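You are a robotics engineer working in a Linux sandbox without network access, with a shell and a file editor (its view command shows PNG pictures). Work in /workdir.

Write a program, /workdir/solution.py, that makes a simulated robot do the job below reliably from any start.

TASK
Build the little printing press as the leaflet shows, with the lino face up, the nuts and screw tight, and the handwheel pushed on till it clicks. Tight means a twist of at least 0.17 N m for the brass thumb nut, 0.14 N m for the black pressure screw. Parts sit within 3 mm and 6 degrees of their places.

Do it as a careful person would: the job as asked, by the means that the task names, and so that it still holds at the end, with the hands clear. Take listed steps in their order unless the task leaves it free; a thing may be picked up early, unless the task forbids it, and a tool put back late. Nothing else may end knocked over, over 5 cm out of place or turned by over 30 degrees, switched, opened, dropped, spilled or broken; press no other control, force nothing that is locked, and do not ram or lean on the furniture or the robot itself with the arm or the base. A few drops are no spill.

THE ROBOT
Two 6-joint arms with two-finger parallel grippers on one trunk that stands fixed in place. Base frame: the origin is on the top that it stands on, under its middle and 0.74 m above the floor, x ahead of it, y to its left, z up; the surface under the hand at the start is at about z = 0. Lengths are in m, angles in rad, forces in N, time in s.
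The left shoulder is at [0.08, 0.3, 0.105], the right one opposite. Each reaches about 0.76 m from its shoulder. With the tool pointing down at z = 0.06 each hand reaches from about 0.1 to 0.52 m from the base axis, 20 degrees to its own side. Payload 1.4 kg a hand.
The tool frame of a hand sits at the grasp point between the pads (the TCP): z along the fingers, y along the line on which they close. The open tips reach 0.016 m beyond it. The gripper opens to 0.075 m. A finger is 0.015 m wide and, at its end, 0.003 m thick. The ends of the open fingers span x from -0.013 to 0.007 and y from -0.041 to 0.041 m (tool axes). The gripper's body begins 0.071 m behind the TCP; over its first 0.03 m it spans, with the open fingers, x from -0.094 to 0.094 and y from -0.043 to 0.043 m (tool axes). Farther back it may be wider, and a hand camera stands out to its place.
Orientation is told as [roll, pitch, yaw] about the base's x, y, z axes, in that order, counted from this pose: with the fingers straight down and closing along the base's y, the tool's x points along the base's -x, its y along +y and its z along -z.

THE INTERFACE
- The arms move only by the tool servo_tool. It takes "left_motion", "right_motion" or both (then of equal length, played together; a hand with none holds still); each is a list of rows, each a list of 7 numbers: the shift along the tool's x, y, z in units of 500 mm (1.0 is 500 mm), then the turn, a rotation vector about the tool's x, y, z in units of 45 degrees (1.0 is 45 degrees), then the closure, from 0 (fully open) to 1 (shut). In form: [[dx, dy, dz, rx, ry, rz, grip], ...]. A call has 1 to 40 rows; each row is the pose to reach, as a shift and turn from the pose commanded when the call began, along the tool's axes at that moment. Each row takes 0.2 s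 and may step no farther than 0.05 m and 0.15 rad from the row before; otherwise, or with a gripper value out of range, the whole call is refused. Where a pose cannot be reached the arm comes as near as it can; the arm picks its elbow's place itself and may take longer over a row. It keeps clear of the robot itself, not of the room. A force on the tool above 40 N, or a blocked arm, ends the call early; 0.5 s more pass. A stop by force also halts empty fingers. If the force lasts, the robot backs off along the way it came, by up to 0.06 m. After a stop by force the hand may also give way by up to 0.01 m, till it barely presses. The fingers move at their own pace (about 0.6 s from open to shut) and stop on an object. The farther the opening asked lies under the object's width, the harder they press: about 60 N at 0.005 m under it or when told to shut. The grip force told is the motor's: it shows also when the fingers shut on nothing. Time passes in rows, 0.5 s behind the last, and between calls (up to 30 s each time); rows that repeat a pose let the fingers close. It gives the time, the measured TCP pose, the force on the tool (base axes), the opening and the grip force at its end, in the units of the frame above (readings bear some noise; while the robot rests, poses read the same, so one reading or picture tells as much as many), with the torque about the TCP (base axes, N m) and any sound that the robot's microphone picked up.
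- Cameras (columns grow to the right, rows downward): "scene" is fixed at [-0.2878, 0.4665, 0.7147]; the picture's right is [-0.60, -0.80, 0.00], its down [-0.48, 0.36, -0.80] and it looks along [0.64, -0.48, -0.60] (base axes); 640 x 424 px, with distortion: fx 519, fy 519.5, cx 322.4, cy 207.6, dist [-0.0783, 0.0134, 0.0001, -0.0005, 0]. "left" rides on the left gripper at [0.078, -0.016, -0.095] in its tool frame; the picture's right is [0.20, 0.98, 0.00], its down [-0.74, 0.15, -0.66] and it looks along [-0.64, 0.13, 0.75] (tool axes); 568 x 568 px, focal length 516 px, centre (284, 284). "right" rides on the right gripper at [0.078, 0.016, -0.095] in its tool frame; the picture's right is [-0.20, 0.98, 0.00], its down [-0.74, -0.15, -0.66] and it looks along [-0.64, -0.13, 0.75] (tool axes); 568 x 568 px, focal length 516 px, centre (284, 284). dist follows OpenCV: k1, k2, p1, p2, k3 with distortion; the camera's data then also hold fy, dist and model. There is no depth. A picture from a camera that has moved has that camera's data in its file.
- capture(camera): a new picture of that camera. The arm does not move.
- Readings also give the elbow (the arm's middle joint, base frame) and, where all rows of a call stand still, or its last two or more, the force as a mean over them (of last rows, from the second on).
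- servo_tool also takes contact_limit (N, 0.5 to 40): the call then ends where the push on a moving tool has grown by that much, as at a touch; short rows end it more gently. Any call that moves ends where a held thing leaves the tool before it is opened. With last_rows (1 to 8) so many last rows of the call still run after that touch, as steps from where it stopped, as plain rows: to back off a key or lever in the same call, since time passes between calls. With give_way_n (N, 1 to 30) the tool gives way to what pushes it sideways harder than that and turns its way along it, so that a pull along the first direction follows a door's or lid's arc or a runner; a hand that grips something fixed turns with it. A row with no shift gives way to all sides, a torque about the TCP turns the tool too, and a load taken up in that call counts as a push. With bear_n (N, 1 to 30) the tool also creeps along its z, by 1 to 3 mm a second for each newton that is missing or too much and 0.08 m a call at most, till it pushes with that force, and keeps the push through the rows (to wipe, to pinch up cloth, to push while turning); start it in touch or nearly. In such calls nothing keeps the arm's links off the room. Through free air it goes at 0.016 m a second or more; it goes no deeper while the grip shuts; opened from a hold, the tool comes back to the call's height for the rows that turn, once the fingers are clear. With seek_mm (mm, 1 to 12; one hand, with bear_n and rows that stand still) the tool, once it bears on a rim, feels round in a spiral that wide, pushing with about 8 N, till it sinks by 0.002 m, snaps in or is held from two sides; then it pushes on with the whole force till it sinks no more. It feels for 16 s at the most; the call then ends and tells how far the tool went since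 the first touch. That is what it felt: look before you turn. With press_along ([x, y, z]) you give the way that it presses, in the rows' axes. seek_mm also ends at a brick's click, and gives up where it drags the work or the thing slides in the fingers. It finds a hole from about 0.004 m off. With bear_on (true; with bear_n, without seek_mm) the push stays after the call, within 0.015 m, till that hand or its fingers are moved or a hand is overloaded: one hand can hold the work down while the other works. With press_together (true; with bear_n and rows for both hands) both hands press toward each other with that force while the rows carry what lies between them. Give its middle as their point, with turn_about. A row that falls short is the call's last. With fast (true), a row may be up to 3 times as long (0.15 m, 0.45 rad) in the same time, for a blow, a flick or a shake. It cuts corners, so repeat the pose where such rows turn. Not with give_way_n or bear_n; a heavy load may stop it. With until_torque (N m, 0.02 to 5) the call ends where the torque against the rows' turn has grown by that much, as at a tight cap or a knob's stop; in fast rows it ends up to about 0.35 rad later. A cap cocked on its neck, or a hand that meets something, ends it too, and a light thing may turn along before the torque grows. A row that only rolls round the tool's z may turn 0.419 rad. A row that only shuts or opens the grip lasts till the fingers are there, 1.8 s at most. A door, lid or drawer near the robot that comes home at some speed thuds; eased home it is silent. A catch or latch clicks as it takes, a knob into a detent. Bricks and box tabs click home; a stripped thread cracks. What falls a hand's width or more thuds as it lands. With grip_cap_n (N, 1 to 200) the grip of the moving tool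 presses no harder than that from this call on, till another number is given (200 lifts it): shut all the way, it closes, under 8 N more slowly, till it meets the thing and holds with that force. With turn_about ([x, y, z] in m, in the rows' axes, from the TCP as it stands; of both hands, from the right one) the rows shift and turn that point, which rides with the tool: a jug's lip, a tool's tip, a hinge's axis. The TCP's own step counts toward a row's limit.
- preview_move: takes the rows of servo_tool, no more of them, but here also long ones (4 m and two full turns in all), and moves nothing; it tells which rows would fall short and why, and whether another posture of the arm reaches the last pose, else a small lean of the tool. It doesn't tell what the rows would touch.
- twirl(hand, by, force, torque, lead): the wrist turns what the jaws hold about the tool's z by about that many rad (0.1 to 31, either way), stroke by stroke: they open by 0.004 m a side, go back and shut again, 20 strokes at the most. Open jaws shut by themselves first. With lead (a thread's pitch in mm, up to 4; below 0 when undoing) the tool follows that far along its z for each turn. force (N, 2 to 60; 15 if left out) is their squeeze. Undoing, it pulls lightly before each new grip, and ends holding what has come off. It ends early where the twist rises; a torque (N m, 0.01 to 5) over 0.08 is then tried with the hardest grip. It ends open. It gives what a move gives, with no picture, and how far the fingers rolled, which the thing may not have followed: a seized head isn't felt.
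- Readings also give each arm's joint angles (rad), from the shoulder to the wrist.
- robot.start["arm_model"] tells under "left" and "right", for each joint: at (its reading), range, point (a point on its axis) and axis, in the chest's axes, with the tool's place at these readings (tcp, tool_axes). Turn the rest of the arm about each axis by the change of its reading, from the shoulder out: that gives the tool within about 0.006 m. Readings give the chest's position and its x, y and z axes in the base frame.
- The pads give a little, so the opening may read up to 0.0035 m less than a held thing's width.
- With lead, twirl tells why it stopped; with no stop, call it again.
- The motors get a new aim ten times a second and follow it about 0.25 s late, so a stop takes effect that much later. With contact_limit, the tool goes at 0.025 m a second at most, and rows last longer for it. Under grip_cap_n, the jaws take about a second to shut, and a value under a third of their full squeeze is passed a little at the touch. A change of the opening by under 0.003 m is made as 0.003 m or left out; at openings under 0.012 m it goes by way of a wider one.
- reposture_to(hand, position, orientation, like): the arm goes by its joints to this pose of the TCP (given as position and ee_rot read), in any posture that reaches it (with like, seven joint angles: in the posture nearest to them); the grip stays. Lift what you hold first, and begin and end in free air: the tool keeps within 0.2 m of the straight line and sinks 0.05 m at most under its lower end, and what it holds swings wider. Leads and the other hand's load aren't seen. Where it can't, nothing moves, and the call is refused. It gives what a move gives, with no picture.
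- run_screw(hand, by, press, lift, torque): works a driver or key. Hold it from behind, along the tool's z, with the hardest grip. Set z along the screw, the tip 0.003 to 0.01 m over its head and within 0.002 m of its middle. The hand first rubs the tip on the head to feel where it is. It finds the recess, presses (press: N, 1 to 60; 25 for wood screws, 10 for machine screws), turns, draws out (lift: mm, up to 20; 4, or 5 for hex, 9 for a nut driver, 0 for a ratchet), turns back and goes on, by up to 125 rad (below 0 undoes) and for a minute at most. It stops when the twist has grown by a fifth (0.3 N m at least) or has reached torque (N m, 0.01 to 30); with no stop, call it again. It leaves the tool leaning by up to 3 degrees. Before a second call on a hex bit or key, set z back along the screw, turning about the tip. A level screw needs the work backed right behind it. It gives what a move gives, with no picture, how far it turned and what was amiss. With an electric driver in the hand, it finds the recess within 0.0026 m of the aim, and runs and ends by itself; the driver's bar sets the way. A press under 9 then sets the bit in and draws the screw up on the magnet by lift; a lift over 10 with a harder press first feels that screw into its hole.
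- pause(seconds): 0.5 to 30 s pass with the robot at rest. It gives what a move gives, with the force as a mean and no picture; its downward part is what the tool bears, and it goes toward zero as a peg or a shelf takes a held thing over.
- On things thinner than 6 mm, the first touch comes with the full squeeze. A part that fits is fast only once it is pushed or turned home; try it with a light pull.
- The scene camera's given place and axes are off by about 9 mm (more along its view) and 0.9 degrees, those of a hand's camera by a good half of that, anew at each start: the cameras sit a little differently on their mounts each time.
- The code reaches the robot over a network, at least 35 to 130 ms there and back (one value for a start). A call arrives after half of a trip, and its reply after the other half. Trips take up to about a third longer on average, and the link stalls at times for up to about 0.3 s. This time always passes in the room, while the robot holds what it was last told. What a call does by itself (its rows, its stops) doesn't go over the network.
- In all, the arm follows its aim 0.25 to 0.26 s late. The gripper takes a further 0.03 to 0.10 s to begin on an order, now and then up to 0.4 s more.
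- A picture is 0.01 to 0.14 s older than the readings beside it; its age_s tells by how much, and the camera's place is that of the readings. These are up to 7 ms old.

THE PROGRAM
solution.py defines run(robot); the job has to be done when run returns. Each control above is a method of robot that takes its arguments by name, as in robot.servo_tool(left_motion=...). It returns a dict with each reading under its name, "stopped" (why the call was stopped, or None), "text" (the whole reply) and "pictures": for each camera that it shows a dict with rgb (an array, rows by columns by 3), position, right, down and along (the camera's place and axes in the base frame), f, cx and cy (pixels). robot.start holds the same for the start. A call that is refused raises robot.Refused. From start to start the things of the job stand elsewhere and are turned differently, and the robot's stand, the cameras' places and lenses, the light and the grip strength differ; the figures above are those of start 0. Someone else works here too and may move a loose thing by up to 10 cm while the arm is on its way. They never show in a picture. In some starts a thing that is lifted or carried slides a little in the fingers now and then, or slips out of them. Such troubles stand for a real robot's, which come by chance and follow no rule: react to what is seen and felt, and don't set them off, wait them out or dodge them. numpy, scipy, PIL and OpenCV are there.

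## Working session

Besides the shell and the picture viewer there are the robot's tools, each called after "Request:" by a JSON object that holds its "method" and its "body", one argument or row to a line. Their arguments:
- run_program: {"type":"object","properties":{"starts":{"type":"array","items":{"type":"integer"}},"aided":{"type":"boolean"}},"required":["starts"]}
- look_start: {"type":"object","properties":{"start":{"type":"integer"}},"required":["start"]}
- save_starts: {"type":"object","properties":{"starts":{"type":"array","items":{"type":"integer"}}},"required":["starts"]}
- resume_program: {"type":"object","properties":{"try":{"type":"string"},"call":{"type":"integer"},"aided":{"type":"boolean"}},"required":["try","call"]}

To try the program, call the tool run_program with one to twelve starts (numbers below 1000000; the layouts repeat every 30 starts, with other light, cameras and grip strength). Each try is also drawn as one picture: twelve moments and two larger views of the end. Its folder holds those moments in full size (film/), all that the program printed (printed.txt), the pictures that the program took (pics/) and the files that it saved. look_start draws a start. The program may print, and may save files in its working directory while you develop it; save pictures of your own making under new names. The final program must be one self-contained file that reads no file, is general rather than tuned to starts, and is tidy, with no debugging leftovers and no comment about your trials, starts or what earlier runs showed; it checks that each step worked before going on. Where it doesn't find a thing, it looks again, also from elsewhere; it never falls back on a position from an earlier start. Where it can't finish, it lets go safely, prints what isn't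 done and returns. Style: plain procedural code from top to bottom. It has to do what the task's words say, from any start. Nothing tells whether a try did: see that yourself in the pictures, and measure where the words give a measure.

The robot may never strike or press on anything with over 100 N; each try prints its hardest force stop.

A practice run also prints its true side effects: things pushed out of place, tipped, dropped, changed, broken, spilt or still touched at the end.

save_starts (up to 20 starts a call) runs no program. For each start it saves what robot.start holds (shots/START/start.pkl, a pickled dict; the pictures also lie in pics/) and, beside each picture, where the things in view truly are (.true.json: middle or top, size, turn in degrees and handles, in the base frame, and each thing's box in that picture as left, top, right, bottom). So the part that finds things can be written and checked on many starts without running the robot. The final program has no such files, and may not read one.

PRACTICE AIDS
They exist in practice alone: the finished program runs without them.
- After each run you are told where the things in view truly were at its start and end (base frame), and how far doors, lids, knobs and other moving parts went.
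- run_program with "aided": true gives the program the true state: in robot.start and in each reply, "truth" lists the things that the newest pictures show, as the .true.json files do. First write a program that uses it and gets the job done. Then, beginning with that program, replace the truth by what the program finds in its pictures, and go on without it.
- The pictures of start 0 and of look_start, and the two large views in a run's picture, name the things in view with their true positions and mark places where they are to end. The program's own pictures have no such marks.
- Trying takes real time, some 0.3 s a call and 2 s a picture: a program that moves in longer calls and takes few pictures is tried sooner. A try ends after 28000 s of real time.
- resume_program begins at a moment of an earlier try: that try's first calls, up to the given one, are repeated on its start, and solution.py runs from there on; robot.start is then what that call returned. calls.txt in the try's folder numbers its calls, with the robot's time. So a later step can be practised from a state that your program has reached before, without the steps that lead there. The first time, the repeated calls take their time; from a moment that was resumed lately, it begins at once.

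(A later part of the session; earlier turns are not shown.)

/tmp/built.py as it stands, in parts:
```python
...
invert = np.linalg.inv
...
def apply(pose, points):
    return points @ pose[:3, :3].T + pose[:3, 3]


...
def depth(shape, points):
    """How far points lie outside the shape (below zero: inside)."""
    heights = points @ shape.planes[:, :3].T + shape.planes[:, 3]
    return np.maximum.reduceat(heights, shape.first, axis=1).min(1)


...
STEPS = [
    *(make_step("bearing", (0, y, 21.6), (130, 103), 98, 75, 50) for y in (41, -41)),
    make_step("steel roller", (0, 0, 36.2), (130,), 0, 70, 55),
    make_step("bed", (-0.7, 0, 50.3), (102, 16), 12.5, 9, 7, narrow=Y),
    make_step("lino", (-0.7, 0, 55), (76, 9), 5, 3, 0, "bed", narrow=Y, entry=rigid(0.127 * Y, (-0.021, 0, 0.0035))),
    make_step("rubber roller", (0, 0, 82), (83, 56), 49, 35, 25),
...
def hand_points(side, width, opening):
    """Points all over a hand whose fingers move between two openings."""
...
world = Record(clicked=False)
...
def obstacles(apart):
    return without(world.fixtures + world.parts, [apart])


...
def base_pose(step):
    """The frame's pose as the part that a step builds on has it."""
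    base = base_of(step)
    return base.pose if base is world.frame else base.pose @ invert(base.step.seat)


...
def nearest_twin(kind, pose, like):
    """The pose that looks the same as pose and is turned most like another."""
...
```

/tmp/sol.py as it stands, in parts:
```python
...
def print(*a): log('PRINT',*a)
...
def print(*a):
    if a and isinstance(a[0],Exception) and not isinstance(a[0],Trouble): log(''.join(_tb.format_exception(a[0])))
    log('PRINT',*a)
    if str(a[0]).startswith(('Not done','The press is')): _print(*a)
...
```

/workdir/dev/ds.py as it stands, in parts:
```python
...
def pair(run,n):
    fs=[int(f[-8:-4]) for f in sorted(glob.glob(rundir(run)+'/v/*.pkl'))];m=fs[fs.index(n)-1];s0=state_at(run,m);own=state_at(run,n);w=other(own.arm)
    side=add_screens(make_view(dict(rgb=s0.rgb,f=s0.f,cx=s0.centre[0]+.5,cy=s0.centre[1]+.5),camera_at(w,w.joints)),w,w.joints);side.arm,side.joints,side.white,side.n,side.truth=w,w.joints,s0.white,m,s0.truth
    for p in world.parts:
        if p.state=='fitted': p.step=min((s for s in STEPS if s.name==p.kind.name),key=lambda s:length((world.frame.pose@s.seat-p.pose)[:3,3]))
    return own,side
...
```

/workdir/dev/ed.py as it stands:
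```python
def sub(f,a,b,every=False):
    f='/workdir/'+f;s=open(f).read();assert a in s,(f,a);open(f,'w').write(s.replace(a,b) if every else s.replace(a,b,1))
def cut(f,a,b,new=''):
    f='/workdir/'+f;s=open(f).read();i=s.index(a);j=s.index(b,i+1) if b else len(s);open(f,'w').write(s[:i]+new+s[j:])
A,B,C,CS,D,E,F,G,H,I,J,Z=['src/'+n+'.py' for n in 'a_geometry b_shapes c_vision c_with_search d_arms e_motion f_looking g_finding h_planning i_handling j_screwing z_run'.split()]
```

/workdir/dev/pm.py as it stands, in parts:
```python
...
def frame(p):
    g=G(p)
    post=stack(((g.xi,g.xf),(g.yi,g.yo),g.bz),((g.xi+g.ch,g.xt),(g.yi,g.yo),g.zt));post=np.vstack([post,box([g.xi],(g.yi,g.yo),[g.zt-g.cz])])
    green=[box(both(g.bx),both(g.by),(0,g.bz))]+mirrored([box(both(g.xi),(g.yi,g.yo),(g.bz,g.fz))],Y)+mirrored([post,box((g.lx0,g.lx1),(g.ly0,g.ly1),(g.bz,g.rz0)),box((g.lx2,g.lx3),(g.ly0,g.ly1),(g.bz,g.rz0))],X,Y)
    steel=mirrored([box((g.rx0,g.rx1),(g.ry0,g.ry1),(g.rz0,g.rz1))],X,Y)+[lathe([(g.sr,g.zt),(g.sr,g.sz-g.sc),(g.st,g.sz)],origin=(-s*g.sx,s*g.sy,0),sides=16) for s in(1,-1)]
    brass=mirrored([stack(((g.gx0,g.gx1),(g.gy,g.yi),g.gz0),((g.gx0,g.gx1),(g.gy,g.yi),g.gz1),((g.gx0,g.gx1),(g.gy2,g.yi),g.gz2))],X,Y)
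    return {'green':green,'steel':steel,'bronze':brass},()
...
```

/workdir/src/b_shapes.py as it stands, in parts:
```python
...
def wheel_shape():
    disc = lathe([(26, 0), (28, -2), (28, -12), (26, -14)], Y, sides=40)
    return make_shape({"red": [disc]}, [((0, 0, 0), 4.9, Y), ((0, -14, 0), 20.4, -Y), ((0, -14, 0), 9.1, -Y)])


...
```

```bash
cd /workdir/dev; export OMP_NUM_THREADS=1 OPENBLAS_NUM_THREADS=1; python - <<'E'
from ed import *
sub(B,'((0, -14, 0), 9.1, -Y)])','((0, -14, 0), 9.1, -Y)], rough=0.7)')
E
cat > y9.py <<'E'
from ds import *
ims=[]
for a in sys.argv[1:]:
    run,n=a.rsplit(':',1);own,side=pair(run,int(n));arm=own.arm;p=arm.held;step=[s for s in STEPS if s.name==p.kind.name][0]
    goal=nearest_twin(p.kind,base_pose(step)@step.entry,p.pose)@p.grasp;pts=hand_points(arm.side,int(p.width),int(p.width)).astype(float)
    for t in obstacles(p):
        d=depth(t.shape,apply(invert(t.pose)@goal,pts));k=d.argmin()
        if d[k]<0.012: print(a,getattr(t.kind,'name','fix'),'%.1f'%(d[k]*1000),'tool',(pts[k]*1000).round(),'frame',(apply(invert(world.frame.pose)@goal,pts[k])*1000).round())
    for v in (side,own): ims.append(cv2.resize((255*(v.rgb/255.)**0.6).astype(np.uint8),(380,380))[::-1,::-1])
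cv2.imwrite('/workdir/pics/a.png',np.hstack(ims)[...,::-1])
E
W=150 ./lg 031:68 222 371 "plan|PRINT|measure" | cut -c1-130 | head -5;  W=150 ./lg 031:68 222 260 "tap" | cut -c1-130 | head -4; python y9.py 031:63:232 031:68:243
```

```text
226 plan lino right cost 3.1 w 54 [-0 4.1 20.6 -114.9 114.9 22.9] 0
242 measure True 0.91/0.84:0.83 0.87/0.81:0.86 [-24 -1.7 134.6 0 7.4 0.3] grasp [-0.2 4.3 20.3]
245 measure True 0.87/0.55:0.74 0.98/0.62:0.86 [-22.3 0.4 67.1 0.6 7 0.4] grasp [-0.1 4.1 20.3]
264 measure True 0.91/0.54:0.73 0.91/0.65:0.84 [-21.5 1.4 67.2 0.8 6.5 -0] grasp [-0.1 4 20.3]
284 measure True 0.87/0.54:0.71 0.83/0.71:0.85 [-22.8 0.6 63.4 3 7.7 0.7] grasp [-0.2 4.3 22.3]
247 tap 1.8 0 [-0 -0 -0] [-0.4 -0.7 4.3]
248 tap 4 0 [-0 -0 -0] [-0.9 -0.3 4.1]
250 tap 1.8 0 [0 0.7 0] [-0.3 -0.1 4.5]
251 tap 4 0 [0 0.7 0] [-0.7 -0.2 4.1]
031:63:232 fix 1.3 tool [-45. -36. -34.] frame [ 22.  34. 123.]
031:63:232 bed 2.3 tool [  6. -30.  16.] frame [ 8.  7. 58.]
031:63:232 steel roller 8.3 tool [  6. -27.  16.] frame [ 5.  7. 58.]Traceback (most recent call last):
  File "/workdir/dev/y9.py", line 4, in <module>
    run,n=a.rsplit(':',1);own,side=pair(run,int(n));arm=own.arm;p=arm.held;step=[s for s in STEPS if s.name==p.kind.name][0]
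                                   ~~~~^^^^^^^^^^^^
  File "/workdir/dev/ds.py", line 18, in pair
    fs=[int(f[-8:-4]) for f in sorted(glob.glob(rundir(run)+'/v/*.pkl'))];m=fs[fs.index(n)-1];s0=state_at(run,m);own=state_at(run,n);w=other(own.arm)
                                                                               ~~~~~~~~^^^
ValueError: 243 is not in list
```

```bash
cd /workdir; ls; ls src dev; wc -l src/*.py
```

```text
dev
pics
runs
shots
solution.py
src
start0
tools_ls.py
dev:
b1.py
b2.py
ba.pkl
ba.py
ba2.pkl
ba3.pkl
c1.py
c2.py
c3.py
c4.py
c5.py
cl.py
d5.py
ds.py
dv.py
e2.py
ea.py
eb.py
ed.py
ev.py
f1.py
f2.py
f3.py
f4.py
f5.py
f6.py
fake.py
fp.pkl
fp2.pkl
g1.py
g2.py
g3.py
gp.pkl
gp2.pkl
h1.py
h2.py
k2.py
kin.py
l1.py
l2.py
l3.py
lay.py
lg
lib0.py
m1.py
m2.py
m3.py
mb.py
mk.py
models0.py
mont.py
mv.py
nfit.py
nolead.py
o3.py
ov.py
ov2.py
p1.py
p10.py
p11.py
p2.py
p3.py
p4.py
p5.py
p9.py
pm.py
poses9.pkl
q1.py
q2.py
q3.py
q4.py
q5.py
q6.py
q7.py
r.py
rec.py
refus.py
s5.py
seed.pkl
sfit.py
sm
spy.py
st.py
stop10.py
stop3.py
sv.py
t1.pkl
t1.py
t2.py
t3.py
t3_0.pkl
t3_1.pkl
t4.py
t5.py
tr.py
v9.pkl
views9.pkl
vis0.py
w.py
w2.py
wf.py
why.py
x1.py
x2.py
x3.py
x4.py
x6.py
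x7.py
y1.py
y2.py
y3.py
y4.py
y5.py
y6.py
y7.py
y8.py
y9.py
z1.py
zoom.py

src:
a_geometry.py
b_shapes.py
c_vision.py
c_with_search.py
d_arms.py
e_motion.py
f_looking.py
g_finding.py
h_planning.py
i_handling.py
j_screwing.py
j_wheel.py
k_job.py
z_run.py
   223 src/a_geometry.py
   188 src/b_shapes.py
   162 src/c_vision.py
   142 src/c_with_search.py
   150 src/d_arms.py
   232 src/e_motion.py
   225 src/f_looking.py
   208 src/g_finding.py
   211 src/h_planning.py
   398 src/i_handling.py
    71 src/j_screwing.py
    38 src/j_wheel.py
    65 src/k_job.py
    41 src/z_run.py
  2354 total
```

```bash
cd /workdir; cat src/a_geometry.py src/b_shapes.py
```

```text
"""Builds the little printing press with both arms.

The hand cameras find the parts by matching their shapes. Pictures of the press frame
calibrate the arms. Each part is taken with a grasp that also suits its place, lined up
by sight, set in and checked. Poses are 4 x 4 matrices in metres; shapes are given in mm.
"""
import functools
import itertools
from types import SimpleNamespace as Record

import cv2
import numpy as np
from scipy.optimize import least_squares
from scipy.sparse.csgraph import dijkstra
from scipy.spatial import ConvexHull

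X, Y, Z = np.eye(3)
MM = 0.001
PI = np.pi
HERE = np.eye(4)
invert = np.linalg.inv


class Trouble(Exception):
    """A step did not work out."""


FAULTS = (Trouble, ValueError, IndexError, cv2.error)


def manages(action, *arguments):
    """Tells whether an action works out, and prints why if not."""
    try:
        action(*arguments)
    except FAULTS as trouble:
        print(trouble)
        return False
    return True


# ---------------------------------------------------------------- poses

def rigid(turn=(0, 0, 0), shift=(0, 0, 0)):
    pose = np.eye(4)
    pose[:3, :3] = cv2.Rodrigues(np.array(turn, float))[0]
    pose[:3, 3] = shift
    return pose


def moved(shift):
    return rigid(shift=shift)


def from_axes(x, y, z, origin):
    pose = np.eye(4)
    left, _, right = np.linalg.svd(np.array([x, y, z], float).T)
    pose[:3, :3], pose[:3, 3] = left @ right, origin
    return pose


def apply(pose, points):
    return points @ pose[:3, :3].T + pose[:3, 3]


def apply_all(poses, points):
    return points @ np.swapaxes(poses[:, :3, :3], 1, 2) + poses[:, None, :3, 3]


def twist(pose):
    """The shift and the rotation vector of a pose."""
    return np.concatenate([pose[:3, 3], cv2.Rodrigues(pose[:3, :3])[0].ravel()])


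def untwist(step):
    return rigid(step[3:], step[:3])


def adjoint(pose):
    """Carries a small twist from a pose's own axes to those that the pose is given in."""
    carry = np.zeros((6, 6))
    carry[:3, :3] = carry[3:, 3:] = pose[:3, :3]
    carry[:3, 3:] = np.cross(pose[:3, 3], pose[:3, :3].T).T
    return carry


def turned_about(point, turn):
    return moved(point) @ rigid(turn) @ moved(-np.asarray(point))


def length(vectors):
    return np.sqrt(np.sum(np.square(vectors), axis=-1))


def unit(vectors):
    return vectors / (length(vectors)[..., None] + 1e-12)


def angle_between(a, b):
    return np.arccos(np.clip(np.sum(unit(a) * unit(b), axis=-1), -1, 1))


# ---------------------------------------------------------------- shapes made of convex solids

def box(xs, ys, zs):
    return np.array(list(itertools.product(xs, ys, zs)), float)


def stack(*layers):
    """A solid through rectangles, each given as (xs, ys, z)."""
    return np.vstack([box(xs, ys, [z]) for xs, ys, z in layers])


def lathe(profile, axis=Z, origin=(0, 0, 0), sides=32):
    """A round solid from (radius, height) pairs."""
    turns = np.arange(sides)[:, None] * 2 * PI / sides
    circle = np.cos(turns) * np.roll(axis, 1) + np.sin(turns) * np.roll(axis, 2)
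    return np.vstack([radius * circle + height * axis + origin for radius, height in profile])


def both(size):
    return -size, size


def mirrored(solids, *axes):
    for axis in axes:
        solids = solids + [solid * (1 - 2 * axis) for solid in solids]
    return solids


def depth(shape, points):
    """How far points lie outside the shape (below zero: inside)."""
    heights = points @ shape.planes[:, :3].T + shape.planes[:, 3]
    return np.maximum.reduceat(heights, shape.first, axis=1).min(1)


def edge_samples(corners, hull, step):
    """Rows of point, direction and the two face normals along a solid's edges."""
    rows = []
    normals = hull.equations[:, :3]
    for face, (triangle, neighbours) in enumerate(zip(hull.simplices, hull.neighbors)):
        for k, other in enumerate(neighbours):
            if other > face and normals[face] @ normals[other] < 0.9999:
                a, b = corners[np.delete(triangle, k)]
                count = max(1, round(length(b - a) / step))
                shares = (np.arange(count)[:, None] + 0.5) / count
                rest = np.concatenate([unit(b - a), normals[face], normals[other]])
                rows.append(np.hstack([a + shares * (b - a), np.tile(rest, (count, 1))]))
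    return np.vstack(rows)


def skin_samples(corners, hull, spacing):
    """Rows of point and normal, strewn evenly over a solid's faces."""
    triangles = corners[hull.simplices]
    areas = length(np.cross(triangles[:, 1] - triangles[:, 0], triangles[:, 2] - triangles[:, 0])) / 2
    chance = np.random.default_rng(0)
    faces = chance.choice(len(areas), int(areas.sum() / spacing ** 2) + 1, p=areas / areas.sum())
    shares = chance.dirichlet([2, 2, 2], len(faces))
    return np.hstack([np.einsum("nk,nkd->nd", shares, triangles[faces]), hull.equations[faces, :3]])


def make_shape(painted, rings=(), step=2.0, rough=0):
    """painted: {tint: solids}. rings: (centre, radius, normal) of circles seen on its faces. rough: how deep its knurls are."""
    tints = [tint for tint in painted for _ in painted[tint]]
    solids = [solid * MM for tint in painted for solid in painted[tint]]
    hulls = [ConvexHull(solid) for solid in solids]
    planes = [np.unique(hull.equations.round(6), axis=0) for hull in hulls]
    corners = np.vstack(solids)
    shape = Record(solids=solids, corners=corners, low=corners.min(0), high=corners.max(0),
                   planes=np.vstack(planes), first=np.cumsum([0] + [len(p) for p in planes[:-1]]),
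                   outlines={}, rough=rough * MM)
    shape.centre = (shape.low + shape.high) / 2
    shape.radius = length(corners - shape.centre).max()

    edges = np.vstack([edge_samples(solid, hull, step * MM) for solid, hull in zip(solids, hulls)])
    at, one, two = edges[:, :3], edges[:, 6:9], edges[:, 9:12]
    left, right, over = (depth(shape, at + 0.2 * MM * unit(way)) < 0 for way in (one - two, two - one, one + two))
    sharp = np.sum(one * two, axis=1) < 0.92
    keep = np.where(sharp, np.where(over, left ^ right, ~(left ^ right)), ~over)
    edges, sharp = edges[keep], sharp[keep]
    shape.hull_points = np.vstack([edges[:, :3], corners])
    for centre, radius, normal in rings:
        spokes = lathe([(1, 0)], np.abs(normal), sides=max(12, int(2 * PI * radius / step)))
        normals = np.tile(normal, (len(spokes), 2))
        edges = np.vstack([edges, np.hstack([(centre + radius * spokes) * MM, np.cross(normal, spokes), normals])])
        sharp = np.append(sharp, np.ones(len(spokes), bool))
    shape.edges, shape.sharp = edges, sharp

    skins = [skin_samples(solid, hull, shape.radius / 7) for solid, hull in zip(solids, hulls)]
    skin, tint = np.vstack(skins), np.repeat(tints, [len(rows) for rows in skins])
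    outside = depth(shape, skin[:, :3] + 0.3 * MM * skin[:, 3:]) > 0
    shape.skin, shape.tint = skin[outside], tint[outside]
    points = np.vstack([shape.hull_points, shape.skin[:, :3]])
    shape.cloud = points[np.unique((points / min(0.018, shape.radius / 3)).round(), axis=0, return_index=True)[1]]
    return shape


def with_edges(shape, keep):
    """The same shape with only some of its edges."""
    return Record(**{**vars(shape), "edges": shape.edges[keep], "sharp": shape.sharp[keep]})


def hidden(shape, eye, points, swell=-0.05 * MM):
    """Which points the shape, grown by swell, hides from the eye (all in the shape's axes)."""
    rays = points - eye
    reach = length(rays)[:, None]
    slope = (rays / reach) @ shape.planes[:, :3].T
    meets = (swell - shape.planes[:, :3] @ eye - shape.planes[:, 3]) / np.where(np.abs(slope) < 1e-9, 1e-9, slope)
    enter = np.maximum.reduceat(np.where(slope < -1e-9, meets, 0), shape.first, axis=1)
    leave = np.minimum.reduceat(np.where(slope >= -1e-9, meets, 9), shape.first, axis=1)
    return ((enter < leave) & (enter < reach - 0.7 * MM)).any(1)


def gap(shape, pose, other, other_pose, far=0.02):
    """The clearance between two shapes, told up to far."""
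    if length(apply(pose, shape.centre) - apply(other_pose, other.centre)) > shape.radius + other.radius + far:
        return far
    relative = invert(pose) @ other_pose
    for body, points in ((shape, apply(relative, other.hull_points)), (other, apply(invert(relative), shape.hull_points))):
        near = points[((points > body.low - far) & (points < body.high + far)).all(1)]
        if len(near):
            far = min(far, depth(body, near).min())
    return far


# ---------------------------------------------------------------- the press and its parts
# Every part is drawn as it sits in the press: x along the bed, y along the rollers, z up.

STUDS = [np.array([-18.5, 41, 0]), np.array([18.5, -41, 0])]


def frame_shape():
    post = np.vstack([stack(((10.6, 41.8), (35.2, 46.9), 11.7), ((11.6, 26), (35.2, 46.9), 121.9)),
                      box([10.6], (35.2, 46.9), [120])])
    legs = [box(xs, (18.9, 25.3), (11.7, 43.3)) for xs in ((20.2, 29.9), (69.5, 79))]
    guide = stack(((15, 26.2), (29.6, 35.2), 44.1), ((15, 26.2), (29.6, 35.2), 58.8), ((15, 26.2), (34, 35.2), 62.5))
    studs = [lathe([(2.95, 121.9), (2.95, 145.3), (2, 146.2)], origin=stud, sides=16) for stud in STUDS]
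    return make_shape({
        "green": [box(both(85), both(55.9), (1.3, 11.7))] + mirrored([post] + legs, X, Y)
        + mirrored([box(both(10.6), (35.2, 46.9), (11.7, 21.6))], Y),
        "steel": mirrored([box((16.9, 82.1), (18, 26.2), (43.3, 50))], X, Y) + studs,
        "bronze": mirrored([guide], X, Y)}, step=3)


def board_shape():
    """The parts board with its wooden rests, in the frame's axes."""
    rests = mirrored([box((-80, 40), (371, 380), (0, 15))], Y)
    rests += [wall + (91, 165, 0) for wall in mirrored([box((7, 11), both(11), (0, 23.3))], X) + mirrored([box(both(7), (7, 11), (0, 23.3))], Y)]
    rests += [box((48.5, 92), (y - 4, y + 4), (0, 9.5)) for y in (-167, -223)]
    for (x, half), y in itertools.product(((-30, 16), (-120, 11)), (-154, -236)):
        rests += [box((x - half, x + half), (y - 4, y + 4), (0, 10))]
        rests += [box((x + side * half, x + side * (half - 5.2)), (y - 4, y + 4), (10, 20.4)) for side in (-1, 1)]
    rests += [box((-82, -26), ys, (0, 11)) for ys in ((-305, -299.5), (-325, -319))]
    rests += [box(xs, (-319, -305), (0, 11)) for xs in ((-82, -77), (-31, -26))]
    rests += [box((-40, 60), (276, 324), (0, 9.5)), box((-10, 50), (155, 175), (0, 9.5))]
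    return make_shape({"grey": [box((-170, 130), both(380), (-6, 0))], "wood": rests}, step=5)


def surroundings_shape():
    """Room to keep out of, in the frame's axes: the leaflet, the wall and the goods beside the board."""
    return make_shape({"grey": [stack(((153, 400), (-200, 320), -6), ((275, 400), (-200, 320), 270)),
                                box((350, 400), both(800), (-6, 700)), box((220, 400), both(800), (-6, 30)),
                                box((-200, 50), (-800, -437), (-6, 40)), box((120, 400), (600, 800), (-6, 60))]}, step=15)


def bearing_shape():
    foot = stack((both(8.55), both(9), 0), (both(10.06), both(9), 2.5), (both(10.06), both(9), 9.1))
    prong = stack(((5.23, 10.06), both(9), 9.1), ((5.23, 10.06), both(9), 31), ((8, 10.06), both(9), 36))
    flange = stack(((10.06, 14), (7.7, 9), 2.5), ((10.06, 14), (6.25, 9), 5.5), ((10.06, 14), (6.25, 9), 36))
    return make_shape({"bronze": [foot] + mirrored([prong], X) + mirrored([flange], X, Y)}, step=1.5)


def block_shape():
    core = stack((both(8.3), both(4.9), 0), (both(10.06), both(6.25), 2.5), (both(10.06), both(6.25), 16))
    cheek = stack((both(14), (7.7, 9), 5), (both(14), (6.25, 9), 8), (both(14), (6.25, 9), 16))
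    return make_shape({"black": [core] + mirrored([cheek], Y)}, step=1.5)


def steel_roller_shape():
    return make_shape({"steel": [lathe([(13, -29), (14, -28), (14, 28), (13, 29)], Y),
                                 lathe([(4, -78), (5, -77), (5, 49), (4, 50)], Y, sides=20)]})


def rubber_roller_shape():
    return make_shape({"black": [lathe([(13.85, -34.5), (13.85, 34.5)], Y)], "steel": [lathe([(10, -47), (10, 47)], Y)]})


def bed_shape():
    rim = mirrored([box((27.8, 75), both(28.75), (5, 10))], X) + mirrored([box(both(27.8), (22.2, 28.75), (5, 10))], Y)
    return make_shape({"steel": [box(both(75), both(28.75), (0.3, 5))] + rim}, step=2.5)


def lino_shape():
    return make_shape({"wood": [box(both(27), both(21.8), (0.7, 10.5))], "print": [box(both(27), both(21.8), (10.5, 12.8))]})


def yoke_shape():
    return make_shape({"steel": [box(both(14), both(34), (0.2, 9.9))] + mirrored([box(both(8.9), (34, 47), (0.2, 9.9))], Y)})


def bridge_shape():
    holes = [((0, 0, 14), 3.6, Z)] + [(stud + z * Z, 3.2, way * Z) for stud in STUDS for z, way in ((9.9, 1), (0, -1))]
    return make_shape({"green": [box(both(26), both(53), (0, 9.9))], "brass": [lathe([(9.1, 9.9), (9.1, 14)], sides=24)]}, holes)


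def nut_shape():
    return make_shape({"brass": [lathe([(7.2, 3), (10.95, 4), (10.95, 13.15), (10.2, 14)]), lathe([(7.2, 0), (7.2, 3)], sides=24)]},
                      [((0, 0, 14), 2.7, Z), ((0, 0, 0), 2.7, -Z)], step=1.5)


def screw_shape():
    return make_shape({"black": [lathe([(4, 34), (14.75, 35.8), (14.75, 46.5), (8, 48)])],
                       "steel": [lathe([(2.6, 0), (3.9, 1.6), (3.9, 34)], sides=20)]}, step=1.5, rough=0.7)


def wheel_shape():
    disc = lathe([(26, 0), (28, -2), (28, -12), (26, -14)], Y, sides=40)
    return make_shape({"red": [disc]}, [((0, 0, 0), 4.9, Y), ((0, -14, 0), 20.4, -Y), ((0, -14, 0), 9.1, -Y)], rough=0.7)


def along(axis, places, start=(0, 0, 0)):
    return [np.add(start, place * axis) for place in places]


def make_kind(name, shape, tint, ups, grips, axis=Z, folds=2, weight=0.5):
    """ups: the ways up that it can rest. grips: (closing axis, width, middles). It looks the same folds times round axis."""
    return Record(name=name, shape=shape, tint=tint, ups=ups, grips=grips, axis=axis, round=folds > 2, weight=weight, grasps=None,
                  twins=np.array([rigid(axis * 2 * PI * k / folds) for k in range(folds)]))


def make_kinds():
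    kinds = [
        make_kind("bed", bed_shape(), "steel", [Z], [(Y, 58, along(X, (0, 25, 40, 46, 52, 60), 7 * Z))], weight=3),
        make_kind("bridge", bridge_shape(), "green", [Z, -Z], [(X, 52, box([0], (0, 12, 24), (5, 9)))], weight=2),
        make_kind("steel roller", steel_roller_shape(), "steel", [Z], [(X, 28, along(Y, range(-24, 25, 6)))], Y, 24, 5),
        make_kind("rubber roller", rubber_roller_shape(), "black", [Z], [(X, 28, along(Y, (-16, -8, 0, 8, 16)))], Y, 24, 2),
        make_kind("yoke", yoke_shape(), "steel", [Z], [(X, 28, along(Y, (0, 10, 20), 6 * Z))], weight=2),
        make_kind("handwheel", wheel_shape(), "red", [Z, Y, -Y],
                  [(X, 56, [(0, -7, 0)]), (Y, 14, [(0, -7, 20)]), (-Y, 14, [(0, -7, 20)])], Y, 24),
        make_kind("lino", lino_shape(), "print", [Z],
                  [(Y, 44, box((0, 10, 17, 22), [0], (9, 12, 15))), (X, 54, box([0], (0, 10), (9, 12)))], weight=0.2),
        make_kind("screw", screw_shape(), "black", [X, Z, -Z],
                  [(X, 30, along(Z, (40, 44))), (X, 8, along(Z, (18, 26))), (Z, 15, [(0, 12, 41)]), (-Z, 15, [(0, 12, 41)])], Z, 24),
        make_kind("bearing", bearing_shape(), "bronze", [Z, Y, X],
                  [(Y, 18, box((0, 7), [0], (8, 19, 29))), (X, 28, along(Z, (12, 20, 28)))]),
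        make_kind("block", block_shape(), "black", [Z, Y, X, -Z], [(Y, 18, box((0, 6), [0], (9, 12))), (X, 28, along(Z, (9, 12)))]),
        make_kind("nut", nut_shape(), "brass", [Z, -Z, X, unit(X + Z)],
                  [(X, 22, along(Z, (8, 11))), (Z, 14, [(0, 0, 7)]), (-Z, 14, [(0, 0, 7)])], Z, 24, 0.2)]
    kinds = {kind.name: kind for kind in kinds}
    kinds["rubber roller"].twins = np.vstack([kinds["rubber roller"].twins, rigid(PI * Z) @ kinds["rubber roller"].twins])
    return kinds


def make_step(name, place, gates, rim, guided, drop, base=None, way=Z, narrow=X + Y, entry=HERE, twist=0, room=2):
    """A step of the leaflet: a part's place in the frame, or on a base that is another part. The hand leaves it at entry.

    Heights are in mm out along way from there. The part is lined up at the gates. At the rim it meets a fit that is close
    along the narrow axes. From guided on it gets there alone, and the hand should bring it to within drop.
    A threaded part has to take twist N m. The hand keeps room mm from the press."""
    seat = moved(np.multiply(place, MM))
    return Record(name=name, seat=seat, entry=seat @ entry, direct=entry is HERE, gates=np.multiply(gates, MM), rim=rim * MM,
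                  guided=guided * MM, drop=drop * MM, base=base, way=way, narrow=narrow, twist=twist, room=room)


STEPS = [
    *(make_step("bearing", (0, y, 21.6), (130, 103), 98, 75, 50) for y in (41, -41)),
    make_step("steel roller", (0, 0, 36.2), (130,), 0, 70, 55),
    make_step("bed", (-0.7, 0, 50.3), (102, 16), 12.5, 9, 7, narrow=Y),
    make_step("lino", (-0.7, 0, 55), (76, 9), 5, 3, 0, "bed", narrow=Y, entry=rigid(0.127 * Y, (-0.021, 0, 0.0035))),
    make_step("rubber roller", (0, 0, 82), (83, 56), 49, 35, 25),
    *(make_step("block", (0, y, 92), (60, 33), 26, 21, 18) for y in (41, -41)),
    make_step("yoke", (0, 0, 108), (44, 17), 14, 11, 9),
    make_step("bridge", (0, 0, 122), (36, 27), 24, 12, 5),
    *(make_step("nut", stud + 131.9 * Z, (21, 11), 7.9, 4.4, 2, entry=moved(6.4 * MM * Z), twist=0.17) for stud in STUDS),
    make_step("screw", (0, 0, 117.9), (28, 13), 10, 5.5, 2, "bridge", entry=moved(8 * MM * Z), twist=0.14),
    make_step("handwheel", (0, -66, 36.2), (28, 15), 11, 6.5, 0, way=-Y, narrow=X + Z, room=10)]


# ---------------------------------------------------------------- the hand, in the tool's axes

def finger_solids(opening):
    cuts = [((-4.5, 6.4), (0, 2.7), 16), ((-13.5, 6.8), (0, 4.1), 6), ((-27.4, 7.8), (0, 6.6), -12.6),
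            ((-42, 8.8), (0.9, 13.5), -32), ((-66, 13), (0.5, 19), -52)]
    solids = [stack(a, b) for a, b in zip(cuts, cuts[1:])] + [box((-93, 14), (0, 22), (-66, -52))]
    return mirrored([solid + Y * opening / 2 for solid in solids], Y)


@functools.cache
def fingers_shape(opening):
    return make_shape({"black": finger_solids(opening)}, step=1.5)


@functools.cache
def hand_shape(side, opening):
    """The whole hand at an opening in whole mm. side is 1 for the left one and -1 for the right."""
    camera = np.array([87, -18 * side, -105])
    body = [box((-94, 8), both(44), (-84, -66)), box((-94, -70), both(18), (-110, -84)),
            lathe([(32, -84), (32, -196)], origin=(-44, 0, 0), sides=12),
            np.vstack([box(both(5), both(5), both(5)) + end for end in (camera, (-20, 0, -114))]),
            lathe([(12, -19), (20, -8), (20, 8), (12, 19)], origin=camera, sides=8)]
    return make_shape({"black": finger_solids(opening) + body}, step=4)


@functools.cache
def hand_points(side, width, opening):
    """Points all over a hand whose fingers move between two openings."""
    shapes = [hand_shape(side, opening)] + [fingers_shape(size) for size in (width, (width + opening) // 2)]
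    skins = [skin_samples(solid, ConvexHull(solid), 3.5 * MM)[:, :3] for solid in shapes[0].solids]
    points = np.vstack([shapes[0].hull_points] + skins)
    closing = np.vstack([shape.hull_points for shape in shapes[1:]])
    return np.vstack([points[depth(shapes[0], points) > -MM], closing[closing[:, 2] > -0.01], closing[::3]]).astype(np.float32)
```

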